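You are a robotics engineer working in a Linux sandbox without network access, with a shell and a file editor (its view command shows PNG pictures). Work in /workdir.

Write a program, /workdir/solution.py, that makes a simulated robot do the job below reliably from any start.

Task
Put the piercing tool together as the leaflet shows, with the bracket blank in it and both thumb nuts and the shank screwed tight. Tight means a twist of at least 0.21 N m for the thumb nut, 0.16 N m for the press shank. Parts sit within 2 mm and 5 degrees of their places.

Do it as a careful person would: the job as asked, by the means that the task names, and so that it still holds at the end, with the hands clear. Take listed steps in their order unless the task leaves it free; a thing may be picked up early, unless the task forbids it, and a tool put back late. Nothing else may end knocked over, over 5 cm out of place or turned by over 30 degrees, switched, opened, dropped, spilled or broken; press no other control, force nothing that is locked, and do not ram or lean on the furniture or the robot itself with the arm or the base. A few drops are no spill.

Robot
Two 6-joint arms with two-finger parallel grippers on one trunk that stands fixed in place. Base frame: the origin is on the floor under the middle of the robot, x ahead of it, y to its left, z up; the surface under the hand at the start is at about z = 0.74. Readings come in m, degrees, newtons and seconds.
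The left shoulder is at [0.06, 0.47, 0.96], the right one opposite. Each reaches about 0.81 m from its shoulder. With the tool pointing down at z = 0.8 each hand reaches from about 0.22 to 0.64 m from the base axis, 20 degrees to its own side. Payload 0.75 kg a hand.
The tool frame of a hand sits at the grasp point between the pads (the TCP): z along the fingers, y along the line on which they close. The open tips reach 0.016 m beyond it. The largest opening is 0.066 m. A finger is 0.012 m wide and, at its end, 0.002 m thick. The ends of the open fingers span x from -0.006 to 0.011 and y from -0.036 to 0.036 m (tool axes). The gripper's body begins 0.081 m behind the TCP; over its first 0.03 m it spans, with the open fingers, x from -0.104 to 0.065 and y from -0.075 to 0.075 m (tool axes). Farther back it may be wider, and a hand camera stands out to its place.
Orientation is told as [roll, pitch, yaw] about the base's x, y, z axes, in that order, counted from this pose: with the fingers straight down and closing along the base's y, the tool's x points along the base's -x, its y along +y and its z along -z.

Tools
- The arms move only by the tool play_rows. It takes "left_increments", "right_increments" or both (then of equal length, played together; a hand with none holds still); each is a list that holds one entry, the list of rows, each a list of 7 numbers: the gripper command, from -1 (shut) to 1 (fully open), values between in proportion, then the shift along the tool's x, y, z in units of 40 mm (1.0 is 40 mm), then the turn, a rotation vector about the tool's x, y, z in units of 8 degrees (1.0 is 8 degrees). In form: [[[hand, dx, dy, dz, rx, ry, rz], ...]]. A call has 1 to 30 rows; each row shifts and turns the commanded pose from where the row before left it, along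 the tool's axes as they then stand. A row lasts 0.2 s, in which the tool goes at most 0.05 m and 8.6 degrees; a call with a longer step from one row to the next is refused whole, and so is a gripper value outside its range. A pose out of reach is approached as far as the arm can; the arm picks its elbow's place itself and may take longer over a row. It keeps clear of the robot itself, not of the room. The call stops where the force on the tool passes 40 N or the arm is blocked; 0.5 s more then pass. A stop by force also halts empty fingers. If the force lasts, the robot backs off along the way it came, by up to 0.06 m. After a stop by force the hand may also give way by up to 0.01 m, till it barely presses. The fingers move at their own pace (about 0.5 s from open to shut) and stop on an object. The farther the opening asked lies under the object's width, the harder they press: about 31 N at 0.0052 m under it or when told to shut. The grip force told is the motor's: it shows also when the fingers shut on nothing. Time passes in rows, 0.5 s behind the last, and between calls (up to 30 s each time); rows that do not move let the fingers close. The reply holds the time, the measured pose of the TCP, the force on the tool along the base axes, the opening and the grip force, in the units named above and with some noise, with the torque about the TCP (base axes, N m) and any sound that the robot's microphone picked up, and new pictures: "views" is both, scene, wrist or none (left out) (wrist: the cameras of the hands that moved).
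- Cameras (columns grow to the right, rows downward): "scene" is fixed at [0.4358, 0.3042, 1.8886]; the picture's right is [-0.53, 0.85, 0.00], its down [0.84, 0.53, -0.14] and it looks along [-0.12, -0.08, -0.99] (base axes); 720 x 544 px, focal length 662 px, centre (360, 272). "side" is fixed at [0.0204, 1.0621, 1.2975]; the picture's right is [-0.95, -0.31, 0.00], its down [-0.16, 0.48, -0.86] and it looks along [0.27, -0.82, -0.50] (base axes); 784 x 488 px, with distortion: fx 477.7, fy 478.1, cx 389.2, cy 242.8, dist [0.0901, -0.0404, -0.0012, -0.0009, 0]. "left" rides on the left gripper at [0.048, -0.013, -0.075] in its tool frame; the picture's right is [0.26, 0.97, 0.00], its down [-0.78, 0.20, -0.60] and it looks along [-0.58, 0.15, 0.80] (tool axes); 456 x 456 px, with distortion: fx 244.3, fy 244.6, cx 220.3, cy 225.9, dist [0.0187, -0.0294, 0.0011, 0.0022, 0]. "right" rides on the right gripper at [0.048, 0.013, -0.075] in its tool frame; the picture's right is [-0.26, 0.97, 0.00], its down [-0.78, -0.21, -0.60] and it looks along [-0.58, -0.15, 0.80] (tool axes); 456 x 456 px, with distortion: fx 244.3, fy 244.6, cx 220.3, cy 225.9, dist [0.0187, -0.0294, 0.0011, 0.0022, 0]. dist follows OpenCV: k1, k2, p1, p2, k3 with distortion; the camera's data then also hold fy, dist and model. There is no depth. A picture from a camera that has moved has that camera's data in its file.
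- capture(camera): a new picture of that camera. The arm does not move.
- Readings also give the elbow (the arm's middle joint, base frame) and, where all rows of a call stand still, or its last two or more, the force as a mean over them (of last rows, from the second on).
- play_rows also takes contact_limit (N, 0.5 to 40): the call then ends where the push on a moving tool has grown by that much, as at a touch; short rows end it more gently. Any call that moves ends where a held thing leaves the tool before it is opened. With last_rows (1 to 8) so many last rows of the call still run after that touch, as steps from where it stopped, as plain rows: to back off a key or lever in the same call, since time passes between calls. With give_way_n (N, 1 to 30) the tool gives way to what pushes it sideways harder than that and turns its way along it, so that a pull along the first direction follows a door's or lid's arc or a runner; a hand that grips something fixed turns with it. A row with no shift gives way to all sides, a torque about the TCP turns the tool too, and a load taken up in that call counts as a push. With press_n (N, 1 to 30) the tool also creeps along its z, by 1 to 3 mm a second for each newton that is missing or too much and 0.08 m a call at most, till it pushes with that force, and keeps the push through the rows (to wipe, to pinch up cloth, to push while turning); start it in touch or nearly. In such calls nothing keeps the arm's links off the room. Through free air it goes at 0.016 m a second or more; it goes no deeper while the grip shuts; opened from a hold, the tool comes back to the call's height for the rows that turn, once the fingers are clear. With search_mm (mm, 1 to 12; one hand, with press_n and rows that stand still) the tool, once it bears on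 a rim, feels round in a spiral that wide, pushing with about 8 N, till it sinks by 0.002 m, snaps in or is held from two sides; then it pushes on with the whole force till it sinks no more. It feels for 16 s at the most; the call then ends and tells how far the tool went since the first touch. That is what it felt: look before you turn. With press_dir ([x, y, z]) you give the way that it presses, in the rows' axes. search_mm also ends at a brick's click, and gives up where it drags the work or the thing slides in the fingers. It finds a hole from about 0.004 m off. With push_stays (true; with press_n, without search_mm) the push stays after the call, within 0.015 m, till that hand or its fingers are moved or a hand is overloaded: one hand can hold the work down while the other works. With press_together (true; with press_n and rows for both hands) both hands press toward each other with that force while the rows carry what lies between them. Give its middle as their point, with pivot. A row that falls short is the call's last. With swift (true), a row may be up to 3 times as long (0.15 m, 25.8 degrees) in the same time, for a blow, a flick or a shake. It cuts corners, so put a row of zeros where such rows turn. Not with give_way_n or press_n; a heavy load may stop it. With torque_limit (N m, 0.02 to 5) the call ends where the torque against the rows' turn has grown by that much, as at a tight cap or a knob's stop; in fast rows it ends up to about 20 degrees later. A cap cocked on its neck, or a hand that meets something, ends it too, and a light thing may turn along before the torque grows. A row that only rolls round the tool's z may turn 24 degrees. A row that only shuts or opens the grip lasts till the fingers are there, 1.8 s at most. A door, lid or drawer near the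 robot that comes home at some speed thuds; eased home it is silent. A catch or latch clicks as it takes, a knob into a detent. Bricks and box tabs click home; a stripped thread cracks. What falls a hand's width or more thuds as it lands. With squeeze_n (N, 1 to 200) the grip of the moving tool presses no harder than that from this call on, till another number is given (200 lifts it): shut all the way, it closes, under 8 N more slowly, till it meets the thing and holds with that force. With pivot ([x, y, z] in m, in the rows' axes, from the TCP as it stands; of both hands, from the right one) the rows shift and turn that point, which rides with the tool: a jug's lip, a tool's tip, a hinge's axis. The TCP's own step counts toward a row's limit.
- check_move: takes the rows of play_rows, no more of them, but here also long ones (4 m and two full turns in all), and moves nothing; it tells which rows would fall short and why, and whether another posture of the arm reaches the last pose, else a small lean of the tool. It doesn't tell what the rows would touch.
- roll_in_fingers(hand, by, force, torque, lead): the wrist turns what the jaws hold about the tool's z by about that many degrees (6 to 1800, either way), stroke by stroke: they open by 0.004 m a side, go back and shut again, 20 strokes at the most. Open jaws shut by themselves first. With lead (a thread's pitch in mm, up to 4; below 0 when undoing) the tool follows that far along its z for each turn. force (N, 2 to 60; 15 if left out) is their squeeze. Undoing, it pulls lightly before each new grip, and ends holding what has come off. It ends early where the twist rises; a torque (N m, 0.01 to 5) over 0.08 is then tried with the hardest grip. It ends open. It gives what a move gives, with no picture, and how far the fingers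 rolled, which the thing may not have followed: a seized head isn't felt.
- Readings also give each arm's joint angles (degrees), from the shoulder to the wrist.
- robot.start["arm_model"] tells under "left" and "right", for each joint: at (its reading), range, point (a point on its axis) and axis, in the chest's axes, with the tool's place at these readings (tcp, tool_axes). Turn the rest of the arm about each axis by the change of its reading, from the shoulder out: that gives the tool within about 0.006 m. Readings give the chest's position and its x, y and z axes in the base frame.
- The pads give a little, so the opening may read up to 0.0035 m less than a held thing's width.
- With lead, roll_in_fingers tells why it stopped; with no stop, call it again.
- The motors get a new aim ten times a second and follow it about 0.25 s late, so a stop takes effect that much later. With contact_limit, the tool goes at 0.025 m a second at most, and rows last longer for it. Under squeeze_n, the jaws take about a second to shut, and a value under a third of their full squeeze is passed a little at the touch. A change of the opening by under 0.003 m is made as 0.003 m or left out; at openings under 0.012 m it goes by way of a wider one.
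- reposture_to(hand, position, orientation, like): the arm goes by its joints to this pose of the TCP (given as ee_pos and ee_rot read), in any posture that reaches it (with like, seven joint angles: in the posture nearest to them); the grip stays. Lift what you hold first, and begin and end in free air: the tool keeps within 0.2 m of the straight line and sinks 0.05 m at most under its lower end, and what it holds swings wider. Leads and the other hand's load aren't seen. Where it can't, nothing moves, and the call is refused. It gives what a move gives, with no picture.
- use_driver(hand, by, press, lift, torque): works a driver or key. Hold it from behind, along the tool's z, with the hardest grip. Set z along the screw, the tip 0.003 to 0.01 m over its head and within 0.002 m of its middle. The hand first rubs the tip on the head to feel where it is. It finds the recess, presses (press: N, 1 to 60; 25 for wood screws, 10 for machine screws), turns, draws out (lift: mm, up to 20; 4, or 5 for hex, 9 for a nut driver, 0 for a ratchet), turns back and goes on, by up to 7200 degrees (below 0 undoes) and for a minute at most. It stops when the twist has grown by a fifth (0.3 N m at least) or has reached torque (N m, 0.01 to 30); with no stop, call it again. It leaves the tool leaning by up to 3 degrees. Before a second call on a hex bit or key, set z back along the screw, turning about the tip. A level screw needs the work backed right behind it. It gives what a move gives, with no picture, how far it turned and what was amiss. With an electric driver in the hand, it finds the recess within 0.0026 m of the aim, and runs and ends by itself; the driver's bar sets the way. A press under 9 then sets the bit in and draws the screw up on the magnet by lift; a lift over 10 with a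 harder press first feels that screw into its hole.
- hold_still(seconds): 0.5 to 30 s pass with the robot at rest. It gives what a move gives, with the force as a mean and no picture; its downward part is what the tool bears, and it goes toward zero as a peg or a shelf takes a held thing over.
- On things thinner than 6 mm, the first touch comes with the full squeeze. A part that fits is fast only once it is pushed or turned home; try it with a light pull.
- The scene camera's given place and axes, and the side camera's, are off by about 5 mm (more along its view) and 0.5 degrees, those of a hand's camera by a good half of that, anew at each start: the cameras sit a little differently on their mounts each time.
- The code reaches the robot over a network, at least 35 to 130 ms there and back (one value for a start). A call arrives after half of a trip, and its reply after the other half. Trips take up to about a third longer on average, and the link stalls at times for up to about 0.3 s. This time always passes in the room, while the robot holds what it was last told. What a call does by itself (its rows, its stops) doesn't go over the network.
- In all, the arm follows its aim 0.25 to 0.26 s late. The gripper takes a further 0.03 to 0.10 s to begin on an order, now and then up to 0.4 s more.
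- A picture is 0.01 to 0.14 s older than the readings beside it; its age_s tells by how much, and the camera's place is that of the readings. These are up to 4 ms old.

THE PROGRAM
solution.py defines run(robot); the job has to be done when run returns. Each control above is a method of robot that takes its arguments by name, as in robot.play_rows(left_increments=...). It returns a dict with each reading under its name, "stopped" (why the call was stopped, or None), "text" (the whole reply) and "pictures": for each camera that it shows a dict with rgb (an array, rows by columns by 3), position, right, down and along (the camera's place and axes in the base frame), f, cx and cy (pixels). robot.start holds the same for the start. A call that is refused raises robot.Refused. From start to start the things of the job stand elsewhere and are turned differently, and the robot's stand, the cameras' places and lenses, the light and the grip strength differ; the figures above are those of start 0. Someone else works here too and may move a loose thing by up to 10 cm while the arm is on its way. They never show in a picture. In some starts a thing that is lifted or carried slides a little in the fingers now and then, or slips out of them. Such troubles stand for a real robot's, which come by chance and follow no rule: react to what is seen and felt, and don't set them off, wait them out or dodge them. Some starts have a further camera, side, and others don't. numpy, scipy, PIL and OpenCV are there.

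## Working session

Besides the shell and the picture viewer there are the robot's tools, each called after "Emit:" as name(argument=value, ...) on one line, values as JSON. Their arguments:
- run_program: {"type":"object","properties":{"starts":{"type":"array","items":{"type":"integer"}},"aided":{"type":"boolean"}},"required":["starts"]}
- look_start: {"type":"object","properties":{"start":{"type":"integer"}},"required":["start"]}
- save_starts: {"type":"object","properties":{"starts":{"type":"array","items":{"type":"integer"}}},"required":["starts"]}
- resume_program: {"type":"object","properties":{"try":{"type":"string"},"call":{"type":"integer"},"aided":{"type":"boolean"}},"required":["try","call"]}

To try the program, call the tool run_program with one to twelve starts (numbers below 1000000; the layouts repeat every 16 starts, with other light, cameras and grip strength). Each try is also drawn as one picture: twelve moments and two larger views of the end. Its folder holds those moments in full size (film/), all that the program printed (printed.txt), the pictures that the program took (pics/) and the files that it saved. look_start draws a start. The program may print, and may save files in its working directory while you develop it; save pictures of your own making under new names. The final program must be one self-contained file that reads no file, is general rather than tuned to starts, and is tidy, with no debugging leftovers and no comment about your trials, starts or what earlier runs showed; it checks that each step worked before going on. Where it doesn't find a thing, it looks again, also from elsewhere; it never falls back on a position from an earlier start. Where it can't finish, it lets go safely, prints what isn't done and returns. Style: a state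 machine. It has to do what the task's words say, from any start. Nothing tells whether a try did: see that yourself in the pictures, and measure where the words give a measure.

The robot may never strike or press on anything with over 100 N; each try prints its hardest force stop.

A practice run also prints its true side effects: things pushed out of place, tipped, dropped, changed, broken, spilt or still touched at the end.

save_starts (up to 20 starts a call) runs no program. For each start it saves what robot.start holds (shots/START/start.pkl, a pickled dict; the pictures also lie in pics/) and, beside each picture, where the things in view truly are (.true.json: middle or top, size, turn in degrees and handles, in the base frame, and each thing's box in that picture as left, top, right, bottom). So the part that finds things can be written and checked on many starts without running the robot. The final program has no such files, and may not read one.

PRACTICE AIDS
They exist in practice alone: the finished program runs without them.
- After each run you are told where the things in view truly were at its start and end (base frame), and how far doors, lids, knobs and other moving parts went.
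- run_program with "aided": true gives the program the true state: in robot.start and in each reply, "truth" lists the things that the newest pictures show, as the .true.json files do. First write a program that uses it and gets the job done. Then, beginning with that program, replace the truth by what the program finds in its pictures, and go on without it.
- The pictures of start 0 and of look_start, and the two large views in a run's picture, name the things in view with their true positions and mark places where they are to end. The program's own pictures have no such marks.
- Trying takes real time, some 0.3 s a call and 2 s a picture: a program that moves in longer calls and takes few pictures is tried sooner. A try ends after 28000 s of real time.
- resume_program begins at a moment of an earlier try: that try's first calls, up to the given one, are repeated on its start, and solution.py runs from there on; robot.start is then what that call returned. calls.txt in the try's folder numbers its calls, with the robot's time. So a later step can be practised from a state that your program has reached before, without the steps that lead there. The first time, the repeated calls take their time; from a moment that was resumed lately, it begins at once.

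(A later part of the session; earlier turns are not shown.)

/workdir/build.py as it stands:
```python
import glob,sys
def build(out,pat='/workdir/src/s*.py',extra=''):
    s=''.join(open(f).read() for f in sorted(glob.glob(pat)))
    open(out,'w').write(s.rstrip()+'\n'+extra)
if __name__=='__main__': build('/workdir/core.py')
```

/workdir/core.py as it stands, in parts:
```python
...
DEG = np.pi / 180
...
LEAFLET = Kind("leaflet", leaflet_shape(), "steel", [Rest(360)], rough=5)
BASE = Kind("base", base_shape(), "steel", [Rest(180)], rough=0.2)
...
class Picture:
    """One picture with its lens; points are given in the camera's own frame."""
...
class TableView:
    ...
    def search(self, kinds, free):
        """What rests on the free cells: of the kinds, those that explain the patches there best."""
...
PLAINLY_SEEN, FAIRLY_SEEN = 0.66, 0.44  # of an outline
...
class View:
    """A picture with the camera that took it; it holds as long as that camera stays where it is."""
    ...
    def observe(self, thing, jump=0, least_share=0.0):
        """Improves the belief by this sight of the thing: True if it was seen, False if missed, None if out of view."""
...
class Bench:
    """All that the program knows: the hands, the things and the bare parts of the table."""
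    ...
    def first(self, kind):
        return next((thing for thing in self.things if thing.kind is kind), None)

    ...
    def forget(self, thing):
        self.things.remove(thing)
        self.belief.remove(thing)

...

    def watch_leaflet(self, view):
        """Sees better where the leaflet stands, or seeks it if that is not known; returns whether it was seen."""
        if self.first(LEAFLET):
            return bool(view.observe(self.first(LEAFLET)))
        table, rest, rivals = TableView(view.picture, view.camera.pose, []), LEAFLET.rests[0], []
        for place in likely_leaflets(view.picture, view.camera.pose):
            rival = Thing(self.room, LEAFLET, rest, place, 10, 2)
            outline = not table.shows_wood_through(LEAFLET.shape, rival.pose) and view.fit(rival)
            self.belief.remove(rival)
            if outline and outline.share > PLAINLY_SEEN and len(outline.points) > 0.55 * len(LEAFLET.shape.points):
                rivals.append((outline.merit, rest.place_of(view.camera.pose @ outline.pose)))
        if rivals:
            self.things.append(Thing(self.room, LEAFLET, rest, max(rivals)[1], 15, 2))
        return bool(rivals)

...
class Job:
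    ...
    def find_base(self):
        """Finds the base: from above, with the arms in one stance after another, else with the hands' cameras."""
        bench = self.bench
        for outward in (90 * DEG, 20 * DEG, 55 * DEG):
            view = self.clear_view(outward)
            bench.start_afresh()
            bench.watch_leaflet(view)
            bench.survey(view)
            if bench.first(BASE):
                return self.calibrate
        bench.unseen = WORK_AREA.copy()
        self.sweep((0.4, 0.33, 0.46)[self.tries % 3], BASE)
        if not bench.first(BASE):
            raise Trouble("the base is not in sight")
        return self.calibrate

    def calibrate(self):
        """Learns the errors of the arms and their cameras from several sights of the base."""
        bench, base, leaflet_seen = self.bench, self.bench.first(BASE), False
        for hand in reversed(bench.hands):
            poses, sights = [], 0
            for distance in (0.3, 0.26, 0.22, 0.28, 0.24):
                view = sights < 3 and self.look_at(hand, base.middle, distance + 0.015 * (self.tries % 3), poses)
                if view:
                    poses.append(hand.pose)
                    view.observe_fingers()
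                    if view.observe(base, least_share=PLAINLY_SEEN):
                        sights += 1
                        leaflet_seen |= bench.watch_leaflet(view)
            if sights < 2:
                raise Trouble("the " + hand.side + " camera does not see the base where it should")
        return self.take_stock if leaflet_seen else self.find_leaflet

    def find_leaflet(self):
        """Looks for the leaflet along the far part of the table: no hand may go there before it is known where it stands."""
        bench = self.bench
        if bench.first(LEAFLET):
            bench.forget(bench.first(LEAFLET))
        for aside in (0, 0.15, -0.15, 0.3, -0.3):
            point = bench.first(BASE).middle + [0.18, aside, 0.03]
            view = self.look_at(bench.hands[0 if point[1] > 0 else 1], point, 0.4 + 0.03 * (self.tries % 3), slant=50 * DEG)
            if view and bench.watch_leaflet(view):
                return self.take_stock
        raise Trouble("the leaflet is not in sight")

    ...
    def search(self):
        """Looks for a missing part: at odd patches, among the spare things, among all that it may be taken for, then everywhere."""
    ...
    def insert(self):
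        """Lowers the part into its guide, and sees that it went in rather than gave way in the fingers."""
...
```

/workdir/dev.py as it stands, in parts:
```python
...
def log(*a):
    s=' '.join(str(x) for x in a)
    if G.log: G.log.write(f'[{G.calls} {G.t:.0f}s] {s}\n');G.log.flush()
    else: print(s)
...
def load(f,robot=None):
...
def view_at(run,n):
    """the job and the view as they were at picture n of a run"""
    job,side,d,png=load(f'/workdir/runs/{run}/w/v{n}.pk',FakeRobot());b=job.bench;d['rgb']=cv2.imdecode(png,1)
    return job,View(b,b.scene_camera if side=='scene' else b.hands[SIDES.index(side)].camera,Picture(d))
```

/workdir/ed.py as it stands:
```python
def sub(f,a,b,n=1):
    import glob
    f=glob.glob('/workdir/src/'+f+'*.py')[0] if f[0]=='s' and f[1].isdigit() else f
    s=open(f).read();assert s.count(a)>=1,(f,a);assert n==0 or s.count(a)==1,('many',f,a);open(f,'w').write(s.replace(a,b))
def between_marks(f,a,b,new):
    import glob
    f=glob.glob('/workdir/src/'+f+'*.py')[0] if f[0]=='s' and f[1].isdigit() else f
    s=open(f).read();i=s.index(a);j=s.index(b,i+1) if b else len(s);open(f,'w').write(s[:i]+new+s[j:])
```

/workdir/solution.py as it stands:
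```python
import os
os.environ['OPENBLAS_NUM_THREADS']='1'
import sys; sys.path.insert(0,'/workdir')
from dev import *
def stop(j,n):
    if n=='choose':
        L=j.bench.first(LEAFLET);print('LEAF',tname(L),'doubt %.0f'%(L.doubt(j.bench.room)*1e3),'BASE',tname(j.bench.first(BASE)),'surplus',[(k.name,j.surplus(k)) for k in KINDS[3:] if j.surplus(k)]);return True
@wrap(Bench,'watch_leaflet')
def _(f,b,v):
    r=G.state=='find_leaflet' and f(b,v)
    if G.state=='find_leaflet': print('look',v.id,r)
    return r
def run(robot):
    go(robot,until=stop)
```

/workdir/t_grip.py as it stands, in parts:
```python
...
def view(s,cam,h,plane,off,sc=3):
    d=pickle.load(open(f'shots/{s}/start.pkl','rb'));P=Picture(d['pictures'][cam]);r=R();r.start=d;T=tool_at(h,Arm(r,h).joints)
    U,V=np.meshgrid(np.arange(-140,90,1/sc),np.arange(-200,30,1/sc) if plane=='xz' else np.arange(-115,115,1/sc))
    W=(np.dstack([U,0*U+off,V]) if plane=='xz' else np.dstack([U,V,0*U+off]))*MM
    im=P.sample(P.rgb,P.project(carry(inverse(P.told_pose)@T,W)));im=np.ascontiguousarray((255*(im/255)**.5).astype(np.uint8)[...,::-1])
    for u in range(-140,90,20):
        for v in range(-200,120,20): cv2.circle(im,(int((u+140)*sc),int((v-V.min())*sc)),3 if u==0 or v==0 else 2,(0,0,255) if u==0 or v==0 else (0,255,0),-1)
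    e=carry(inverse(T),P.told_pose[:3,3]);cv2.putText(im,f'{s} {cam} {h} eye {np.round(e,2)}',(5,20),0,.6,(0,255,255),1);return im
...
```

```bash
cd /workdir && python - <<'E'
from ed import *
sub('s60','''    def watch_leaflet(self, view):
        """Sees better where the leaflet stands, or seeks it if that is not known; returns whether it was seen."""
        if self.first(LEAFLET):
            return bool(view.observe(self.first(LEAFLET)))
''','''    def seek_leaflet(self, view):
        """Notes where the leaflet stands, if the view shows most of it; returns whether it does."""
''')
sub('s60','outline.share > PLAINLY_SEEN and len(outline.points)','outline.share > 0.85 and len(outline.points)')
sub('s80','''            bench.watch_leaflet(view)
            bench.survey''','''            bench.seek_leaflet(view)
            bench.survey''')
sub('s80','bench, base, leaflet_seen = self.bench, self.bench.first(BASE), False','bench, base, leaflet, leaflet_seen = self.bench, self.bench.first(BASE), self.bench.first(LEAFLET), False')
sub('s80','leaflet_seen |= bench.watch_leaflet(view)','leaflet_seen |= bool(leaflet and view.observe(leaflet))')
sub('s80','if view and bench.watch_leaflet(view):','if view and bench.seek_leaflet(view):')
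E
python build.py; ls shots | wc -l; ls shots | head -80 | tr '\n' ' '; ls shots/0 shots/0/pics; cat t_leaf.py; cat dev.py
```

```text
16
0 1 10 11 12 13 14 15 2 3 4 5 6 7 8 9 shots/0:
pics
start.pkl

shots/0/pics:
000_left.json
000_left.png
000_left.true.json
000_right.json
000_right.png
000_right.true.json
000_scene.json
000_scene.png
000_scene.true.json
000_side.json
000_side.png
000_side.true.json
import os; os.environ['OPENBLAS_NUM_THREADS']='1'
import build; build.build('core.py')
from core import *
import core,json,sys,time,pickle
from multiprocessing import Pool
cv2.setNumThreads(1)
TRUE={0:(.613,.202,-89),1:(.614,.139,-89),2:(.771,-.016,-89),3:(.664,.135,-89),4:(.719,.311,-90),5:(.714,.155,-90),6:(.64,.077,-92),7:(.719,.147,-91),8:(.66,.13,-92),9:(.664,.105,-90),10:(.586,.047,-89),11:(.715,.155,-90),12:(.586,.119,-80),13:(.616,.052,-89),14:(.666,-.015,-92),15:(.613,.045,-90)}
def dat(f):
    d=json.load(open(f[:-4]+'.json'));d['rgb']=cv2.imread(f)[:,:,::-1];return d
class R: pass
def one(a):
    s,f=a;r=R();r.start=pickle.load(open('shots/0/start.pkl','rb'));r.start['pictures']['scene']=dat(f)
    b=Bench(r);b.robot_bodies=lambda but=None:[(TRUNK,np.eye(4),8*MM)];v=View(b,b.scene_camera,Picture(dat(f)));t0=time.process_time()
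    ok=b.watch_leaflet(v);t1=time.process_time()-t0;tr=TRUE[int(s)%16]
    if not ok: e='NOT FOUND'
    else:
        x,y,a=b.first(LEAFLET).place;e=f'{(x-tr[0])*1e3:.0f},{(y-tr[1])*1e3:.0f},{a/DEG-tr[2]:.0f}'
    return f"{s}:{e}"
    n={k:sum(t.kind is k for t in b.things) for k in KINDS};want={k:sum(q.kind is k for q in STEPS) or 1 for k in KINDS}
    return f"{s}:{e}{'' if b.first(BASE) else ' NOBASE'} +{sum(max(n[k]-want[k],0) for k in KINDS)}-{sum(max(want[k]-n[k],0) for k in KINDS)}"
if __name__=='__main__':
    F=json.load(open('first_scenes.json'));A=sorted(F.items(),key=lambda a:(int(a[0])%16,int(a[0])))
    if len(sys.argv)>1: A=[a for a in A if a[0] in sys.argv[1:]]
    with Pool(os.cpu_count()) as p: print(' | '.join(p.map(one,A)))
"""development wrapper: logs, overlays, checkpoints"""
import sys,os,pickle,time,traceback,io,glob
sys.path.insert(0,'/workdir')
import core
from core import *
np.set_printoptions(precision=1,suppress=True,linewidth=200)
U=np.array([1e3]*3+[1/DEG]*3)
class G: calls=0; t=0; log=None; views=[]; n=0; job=None; truth=None; rec=[]
def log(*a):
    s=' '.join(str(x) for x in a)
    if G.log: G.log.write(f'[{G.calls} {G.t:.0f}s] {s}\n');G.log.flush()
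    else: print(s)
class Proxy:
    def __init__(s,r): s._r=r;s.start=r.start;s.Refused=r.Refused
    def __getattr__(s,n):
        f=getattr(s._r,n)
        def g(**k):
            G.calls+=1;o=f(**k);G.t=o.get('t',G.t)
            ex=[l for l in o['text'].split('\n') if not l.startswith(('t:','left_','right_','chest','left joints','right joints')) and l.strip()]
            ex=[l for l in ex if 'as much as was asked' not in l and 'stops so far' not in l]
            if ex and n!='capture': log('   reply',n,ex)
            if o.get('truth'): G.truth=o['truth']
            return o
        return g
CONST={}
def consts():
    for k in core.KINDS:
        CONST['k'+k.name]=k
        for i,g in enumerate(k.grips+[k.ends]):
            if g: CONST[f'g{k.name}{i}']=g
        for i,r in enumerate(k.rests): CONST[f'r{k.name}{i}']=r
    for i,s in enumerate(core.STEPS): CONST[f's{i}']=s
consts();IDS={id(v):k for k,v in CONST.items()}
class Pk(pickle.Pickler):
    def persistent_id(s,o):
        if isinstance(o,Proxy) or getattr(o,'is_robot',0) is True: return 'robot'
        if isinstance(o,dict) and 'text' in o and 'stopped' in o: return 'reply'
        if isinstance(o,Picture):
            if not hasattr(o,'file'):
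                o.file=f'/workdir/store/{int(o.rgb.astype(int).sum())}.pk';pickle.dump((o.data,cv2.imencode('.png',o.rgb.astype(np.uint8))[1]),open(o.file,'wb'))
            return ('p',o.file)
        if isinstance(o,np.ndarray) and o.shape==MAP_SIZE and o.dtype==bool: return ('m',np.packbits(o).tobytes())
        return IDS.get(id(o))
def save(o,f):
    import zlib;b=io.BytesIO();Pk(b).dump(o);open(f,'wb').write(zlib.compress(b.getvalue(),1))
def load(f,robot=None):
    import zlib
    class Un(pickle.Unpickler):
        def persistent_load(s,p):
            if isinstance(p,tuple) and p[0]=='p':
                d,png=pickle.load(open(p[1],'rb'));o=Picture(dict(d,rgb=cv2.imdecode(png,1)));o.file=p[1];return o
            if isinstance(p,tuple): return np.unpackbits(np.frombuffer(p[1],np.uint8))[:MAP_SIZE[0]*MAP_SIZE[1]].reshape(MAP_SIZE)>0
            return robot if p=='robot' else getattr(robot,'start',None) if p=='reply' else CONST[p]
    return Un(io.BytesIO(zlib.decompress(open(f,'rb').read()))).load()
def wrap(owner,name):
    def deco(g):
        f=getattr(owner,name);setattr(owner,name,lambda *a,**k:g(f,*a,**k))
    return deco
@wrap(Picture,'__init__')
def _(f,p,d):
    f(p,d);p.data={k:v for k,v in d.items() if k!='rgb'}
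@wrap(View,'__init__')
def _(f,v,*a):
    f(v,*a);v.id=G.calls;v.marks=[];flush();G.views=[v]
    if G.log and G.job: save((G.job,v.hand.side if v.hand else 'scene',v.picture.data,cv2.imencode('.png',v.picture.rgb.astype(np.uint8))[1]),f'w/v{v.id}.pk')
def overlay(v):
    a=cv2.resize(v.picture.rgb[:,:,::-1].astype(np.uint8),None,fx=2,fy=2,interpolation=cv2.INTER_CUBIC)
    a=cv2.LUT(a,(255*(np.arange(256)/255)**.75).astype(np.uint8))
    for o in v.marks:
        for p,fd in zip(o.pixels,o.found):
            x,y=np.round(2*p+.5).astype(int)
            if 0<=x<a.shape[1]-1 and 0<=y<a.shape[0]-1: a[y:y+2,x:x+2]=(0,255,0) if fd>.4 else (0,0,255)
    cv2.putText(a,str(v.id),(8,30),0,1,(0,255,255),2);return a
def flush():
    for v in G.views:
        if G.log: cv2.imwrite(f'w/o{v.id}.jpg',overlay(v),[cv2.IMWRITE_JPEG_QUALITY,92])
    G.views=[]
@wrap(View,'fit')
def _(f,v,thing,*a,**k):
    o=f(v,thing,*a,**k);v.last=o;v.first=getattr(v,'first',None) or o;return o
@wrap(View,'accept')
def _(f,v,fr,o,r,**k):
    v.taken=o;f(v,fr,o,r,**k)
@wrap(View,'observe')
def _(f,v,thing,*a,**k):
    E=thing.seen_from(v.camera)[0];v.first=v.taken=None;r=f(v,thing,*a,**k);o=v.taken or v.first
    if o:
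        v.marks.append(o);R=(v.hand.pose[:3,:3].T if isinstance(thing.parent,Hand) else np.eye(3))@v.camera.pose[:3,:3]
        log(f'   see{v.id} {thing.kind.name} {r} {o.share:.2f} n{o.spans.sum():.0f} d{length(o.deviation):.1f}'+' JUMP'*bool(o.jumped),axes_change(R)@between(E,o.pose)*U)
    return r
def tname(t):
    x,y,a=t.place;return f"{t.kind.name.replace('piercing ','').replace('brass ','').replace('thumb ','').replace('wooden ','').replace('bracket ','').replace('press ','')}{'~%.0f z%.0f'%(tilt_of(t.pose)/DEG,(t.middle[2]-TABLE)*1e3) if t.fallen else '/'*t.kind.rests.index(t.rest)}({x*1e3:.0f},{y*1e3:.0f}"+(f",{a/DEG:.0f})" if t.rest.period else ")")
@wrap(Bench,'survey')
def _(f,b,v,*a,**k):
    old=list(b.things);t0=time.process_time();r=f(b,v,*a,**k)
    log(f'   survey{v.id} {time.process_time()-t0:.1f}s +',' '.join(tname(t) for t in b.things if t not in old),'-',' '.join(tname(t) for t in old if t not in b.things));return r
@wrap(Planner,'_cheapest_leg')
def _(f,p,*a,**k):
    l=f(p,*a,**k)
    log(f'   plan {tname(p.thing)}',l and f"{l.hand.side} {'' if l.grip is p.kind.grip else 'OTHER '}{'SKEW '*bool(l.skew)}lean {np.arctan2(-l.grasp[0,2],-l.grasp[2,2])/DEG:.0f} cost {l.cost:.1f} stop {l.stop and (p.kind.rests.index(l.stop[0]),np.array(l.stop[1])*[1e3,1e3,1/DEG])}");return l
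@wrap(Arm,'follow')
def _(f,h,path,*a,**k):
    q0=h.joints;r=f(h,path,*a,**k);T=tool_at(h.side,path[-1]);d=length(T[:3,3]-tool_at(h.side,q0)[:3,3])
    G.rec.append(dict(call=G.calls,side=h.side,q0=q0,goal=path[-1],q=h.joints,aim=h.aim,bias=h.bias.copy(),heading=h.heading,k=k,a=a,r=r,f=np.array(h.reply[h.side+'_contact_force'])))
    log(f'   move {h.side[0]} {d*1e3:.1f} off',between(T,h.read_pose)*U,'F',np.array(h.reply[h.side+'_contact_force']),'b',h.bias/DEG,*k.values(),r[:18] if r else '');return r
@wrap(Arm,'set_opening')
def _(f,h,o,**k):
    r=f(h,o,**k);log(f'   grip {h.side[0]} {o*1e3:.1f} -> {h.opening*1e3:.1f}',h.reply[h.side+'_grasp_force'],k or '');return r
@wrap(Job,'swing_to')
def _(f,j,a):
    a0=j.angle;r=f(j,a);h=j.leg.hand;e=h.pose[:3,:3].T@miss(h,j.tool_on_screw(a))*1e3
    log(f'   roll {(a-a0)/DEG:.0f} -> {a/DEG:.0f} tw {h.twist:.2f} o {h.opening*1e3:.1f}',e,r or '');return r
@wrap(Arm,'rest')
def _(f,h,rows=1,**k):
    r=f(h,rows,**k)
    if rows==3: log(f'   mean {h.twist:.2f}')
    return r
@wrap(Job,'begin_step')
def _(f,j):
    t=getattr(j,'placed',None)
    if t and j.steps is not None:
        s=STEPS[len(STEPS)-len(j.steps)-1];S=j.bench.fitted(s.host).pose@s.seat
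        log(f'DONE {s.name} tries {j.tries} misses {len(j.misses)} strokes {j.strokes}',between(S,t.pose)[:3]*1e3,f'tilt {tilt_of(t.pose)/DEG:.1f}')
    f(j)
@wrap(Job,'watch_held')
def _(f,j,v):
    r=f(j,v);t=v.hand.held
    if G.truth:
        T=G.truth['things'] if isinstance(G.truth,dict) else G.truth
        c=[x for x in T if x['name']==t.kind.name and length(t.middle-x['centre'])<.04]
        ref=[(x,o) for x in T for o in j.bench.things if o.parent is j.bench.first(BASE) and o.kind in(PUNCH_PLATE,TOP_PLATE) and x['name']==o.kind.name]
        if c: log('   truth tilt',c[0]['tilt'],f'mine {tilt_of(t.pose)/DEG:.1f} err',(t.middle-c[0]['centre'])*1e3,*[('ref',(o.middle-x['centre'])*1e3) for x,o in ref[:1]])
    return r
@wrap(Bench,'note_touch')
def _(f,b,t,h,g):
    log(f'   touch {t.kind.name} {g*1e3:.1f}');f(b,t,h,g)
G.drop=None;G.state='';G.dropped=[];G.watch=None
@wrap(Arm,'follow')
def _(f,h,path,*a,**k):
    j=G.job
    if G.drop and h.held and G.state in('bring','set_down') and not a and len(j.steps) not in G.dropped:
        G.dropped.append(len(j.steps));rng,p,lo=G.drop
        if rng.random()<(p(j) if callable(p) else p):
            plan=h._rows_along(h._timed(path,36*MM))[:30];n=int(len(plan)*(lo+(1-lo)*rng.random()));rows=[list(r[0]) for r in plan[:n+3]]
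            for r in rows[n:]: r[0]=float(min(1,2*(h.opening+.014)/WIDEST-1))
            h.play(rows);h.aim=plan[len(rows)-1][1];G.watch=h.held.kind.name
            at=carry(inverse(j.bench.first(BASE).pose),carry(tool_at(h.side,plan[min(n,len(plan)-1)][2])@h.held.local,h.held.kind.shape.middle))
            log('DROP',G.watch,f'row {n}/{len(plan)}',at*1e3);h.rest(2);h.set_opening(0);return 'dropped'
    return f(h,path,*a,**k)
@wrap(Bench,'look_from_above')
def _(f,b):
    v=f(b)
    if G.watch and G.truth:
        T=G.truth['things'] if isinstance(G.truth,dict) else G.truth;B=inverse(b.first(BASE).pose)
        log('LANDED',G.watch,*[f"{carry(B,np.array(x['centre']))*1e3} t{x.get('tilt',0):.0f}" for x in T if x['name']==G.watch]);G.watch=None
    return v
@wrap(core,'fallen_poses')
def _(f,b,v,k,e):
    t0=time.process_time();P=f(b,v,k,e);B=inverse(b.first(BASE).pose)
    log(f'   fallen{v.id} {k.name} {len(P)} {time.process_time()-t0:.1f}s',*[f"{carry(B@T,k.shape.middle)*1e3}t{tilt_of(T)/DEG:.0f}" for T,_ in P[:3]]);return P
@wrap(Guess,'adopt')
def _(f,t,b):
    f(t,b);log(f"   adopt {carry(inverse(b.first(BASE).pose),t.middle)*1e3}t{tilt_of(t.pose)/DEG:.0f} odds {t.odds}",np.array(t.shares)*100)
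_bo=Guess.borne_out.fget
def _borne(t):
    r=_bo(t)
    if not r: log(f"   reject t{tilt_of(t.pose)/DEG:.0f}",t.middle*1e3,np.array(t.shares)*100)
    return r
Guess.borne_out=property(_borne)
def _print(*a):
    log('PRINT',*a)
    if 'dropped' not in str(a): print(f'[{G.calls}]',' '.join(map(str,a))[:70])
core.print=_print
def go(robot,resume=None,until=None,first=None,hook=None,drop=None):
    if drop: G.drop=(np.random.default_rng(int(abs(robot.start['pictures']['scene']['rgb'].astype(int).sum()))),*drop)
    os.makedirs('w',exist_ok=True);G.log=open('log.txt','w');R=Proxy(robot)
    if resume:
        job,name,G.calls=load(resume,R);name=first or name
        for k,v in dict(ready=True,fell=False,early_carries=0,giving_up=False,searches=0,strokes=0,peaks=[],angle=0,failures=[],misses=[],placed=None,earlier=None,suspected=None,spots=[],vain_looks=0).items(): job.__dict__.setdefault(k,v)
        for h in job.bench.hands:
            if h.side+'_joint angles' in robot.start: h.note(robot.start)
    else: job,name=Job(R),'find_base'
    G.job=job;state=getattr(job,name)
    if hook: hook(job)
    try:
        while state:
            G.state=name=state.__name__;save((job,name,G.calls),f'w/c{G.calls}_{name}.pk')
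            log('STATE',name,job.steps[0].name if job.steps else '',f'cpu {time.process_time():.0f}')
            if until and until(job,name): break
            state=job.advance(state) if hasattr(job,'advance') else state()
    except Exception as e:
        log('EXC',traceback.format_exc());print('EXC',repr(e)[:200],traceback.format_exc().split('\n')[-4].strip()[:90])
    finally:
        flush();pickle.dump(G.rec,open('rec.pkl','wb'))
        print('end',name,job.steps[0].name if job.steps else 'ALL',f'calls {G.calls} t {G.t:.0f} cpu {time.process_time():.0f}')

class FakeRobot:
    is_robot=True;start=None
def view_at(run,n):
    """the job and the view as they were at picture n of a run"""
    job,side,d,png=load(f'/workdir/runs/{run}/w/v{n}.pk',FakeRobot());b=job.bench;d['rgb']=cv2.imdecode(png,1)
    return job,View(b,b.scene_camera if side=='scene' else b.hands[SIDES.index(side)].camera,Picture(d))
```

```bash
cd /workdir && cat > /tmp/t2.py <<'E'
import os; os.environ['OPENBLAS_NUM_THREADS']='1'
import sys; sys.path.insert(0,'/workdir')
import dev; from dev import *
import glob,re
from multiprocessing import Pool
cv2.setNumThreads(1)
dev.log=lambda *a:None
TRUE={0:(.613,.202,-89),1:(.614,.139,-89),2:(.771,-.016,-89),3:(.664,.135,-89),4:(.719,.311,-90),5:(.714,.155,-90),6:(.64,.077,-92),7:(.719,.147,-91),8:(.66,.13,-92),9:(.664,.105,-90),10:(.586,.047,-89),11:(.715,.155,-90),12:(.586,.119,-80),13:(.616,.052,-89),14:(.666,-.015,-92),15:(.613,.045,-90)}
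class R: pass
def shares(b,v):
    out=[];f=View.fit
    def g(v,*a,**k):
        o=f(v,*a,**k)
        if o: out.append(o.share)
        return o
    View.fit=g
    try: ok=b.seek_leaflet(v)
    finally: View.fit=f
    return ok,out
def res(s,b,ok,out):
    tr=TRUE[s%16]
    if not ok: return f'{s}:NOT {max(out,default=0):.2f}'
    x,y,a=b.first(LEAFLET).place;return f'{s}:{(x-tr[0])*1e3:.0f},{(y-tr[1])*1e3:.0f},{a/DEG-tr[2]:.0f} {max(out):.2f}'
def one(a):
    if isinstance(a,int):
        r=R();r.start=pickle.load(open(f'shots/{a}/start.pkl','rb'));b=Bench(r);v=View(b,b.scene_camera,Picture(r.start['pictures']['scene']));return res(a,b,*shares(b,v))
    run=os.path.basename(a);s=int(re.search(r'start(\d+)',run)[1])
    ns=sorted(int(os.path.basename(f)[1:-3]) for f in glob.glob(a+'/w/v*.pk'))
    try:
        if run.startswith('079'):
            t=open(a+'/log.txt').read();c=int(re.search(r'\[(\d+) \d+s\] STATE find_leaflet',t)[1]);n=[k for k in ns if k>c][0]
        else: n=ns[0]
        j,v=view_at(run,n);b=j.bench
        if b.first(LEAFLET): b.forget(b.first(LEAFLET))
        return ('H' if v.hand else '')+res(s,b,*shares(b,v))
    except Exception as e: return f'{s}:err'
runs=[r for r in sorted(glob.glob('/workdir/runs/0[567]*_start*')) if glob.glob(r+'/w/c0_find_base.pk')]
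with Pool(2) as p: print(' | '.join(p.map(one,list(range(16))+runs)))
E
time python /tmp/t2.py
```

```text
0:-1,-6,0 0.99 | 1:NOT 0.99 | 2:0,-8,-0 0.99 | 3:1,5,-1 0.99 | 4:-12,-2,0 0.98 | 5:-4,-9,0 0.99 | 6:3,-7,0 0.99 | 7:-2,-1,-0 0.98 | 8:3,-6,1 0.99 | 9:-1,-5,-0 0.99 | 10:-3,-7,-0 1.00 | 11:4,-0,-0 0.99 | 12:-16,9,-0 0.92 | 13:NOT 0.97 | 14:-16,10,1 1.00 | 15:0,-4,-1 0.99 | 100:-10,12,0 0.99 | 101:-12,9,-0 0.99 | 102:-1,-1,0 0.99 | 103:7,9,-0 0.98 | 106:-8,-5,0 0.98 | 108:15,-5,-0 0.99 | 96:9,13,0 1.00 | 97:12,6,-1 0.99 | 98:-6,3,-0 0.98 | 99:-4,11,-0 0.99 | 114:1,8,-0 0.99 | 119:11,-2,-0 0.99 | 120:13,5,1 0.99 | 121:-4,2,1 0.99 | 122:1,-3,0 0.99 | 123:-6,7,0 0.98 | 124:9,4,-1 0.99 | 125:-2,5,0 0.99 | 126:-9,2,0 1.00 | 127:1,-4,-1 0.98 | 128:-3,5,0 0.98 | 144:-3,-2,0 0.99 | 159:7,17,-0 0.96 | 170:3,0,0 0.99 | 141:-2,-6,-0 0.99 | 160:-5,11,0 0.99 | 170:3,0,0 0.99 | 172:2,-1,-0 0.99 | 178:2,2,-0 0.99 | 28:1,9,0 1.00 | 44:6,20,-1 0.95 | 58:3,20,0 1.00 | 172:2,-1,-0 0.99 | H148:-1,5,0 0.96 | H170:0,-2,-0 0.93 | H174:-2,-3,-0 0.99 | H178:-1,2,-0 0.99 | H28:12,5,0 0.93
real	1m8.144s
user	2m3.701s
sys	0m2.153s
```

```bash
cd /workdir && python -c "import build;build.build('/workdir/solution.py')" && python - <<'E'
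import ast,re,builtins
s=open('/workdir/solution.py').read();t=ast.parse(s)
names=[n.id for n in ast.walk(t) if isinstance(n,ast.Name) and isinstance(n.ctx,ast.Load)]+[n.attr for n in ast.walk(t) if isinstance(n,ast.Attribute) and isinstance(n.ctx,ast.Load)]
defs=[n.name for n in ast.walk(t) if isinstance(n,(ast.FunctionDef,ast.ClassDef))]+[n.id for n in ast.walk(t) if isinstance(n,ast.Name) and isinstance(n.ctx,ast.Store)]+[n.attr for n in ast.walk(t) if isinstance(n,ast.Attribute) and isinstance(n.ctx,ast.Store)]
print('unused',sorted({d for d in defs if d not in names and not d.startswith('__')}))
args={a.arg for n in ast.walk(t) if isinstance(n,ast.arguments) for a in n.args+n.kwonlyargs+[x for x in (n.vararg,n.kwarg) if x]}
imps={(a.asname or a.name).split('.')[0] for n in ast.walk(t) if isinstance(n,(ast.Import,ast.ImportFrom)) for a in n.names}
print('undefined',sorted({n.id for n in ast.walk(t) if isinstance(n,ast.Name) and isinstance(n.ctx,ast.Load)}-set(defs)-args-imps-set(dir(builtins))))
print('unused imports',imps-set(names)); print(re.findall(r'open\(|pickle|truth|watch_leaflet',s)); print(len(s.split('\n')))
E
cp solution.py solution_080.keep; rm -rf src_bak_080; cp -r src src_bak_080; ls runs | sed 's/.*start//' | sort -n | uniq | tr '\n' ' '; df -h /workdir | tail -1
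```

```text
unused ['_']
undefined ['trouble']
unused imports set()
['open(', 'open(']
3029
0 1 2 3 4 5 6 7 8 9 10 11 12 13 14 15 16 17 18 19 20 21 22 23 24 25 26 27 28 29 30 31 32 34 44 46 49 50 51 52 55 58 59 60 61 63 64 65 67 69 71 73 83 84 85 88 89 91 96 97 98 99 100 101 102 103 106 108 114 119 120 121 122 123 124 125 126 127 128 129 130 131 132 133 134 136 139 140 141 142 143 144 145 146 147 148 149 150 151 152 153 154 155 156 157 158 159 160 161 162 163 164 165 166 167 168 169 170 171 172 173 174 175 178 /dev/vda        252G  9.3G   72G  12% /
```

```bash
cd /workdir && grep -n "open(" solution.py
```

```text
2238:def way_into_the_open(bench, hand, thing):
2613:        way = way_into_the_open(bench, hand, thing)
```

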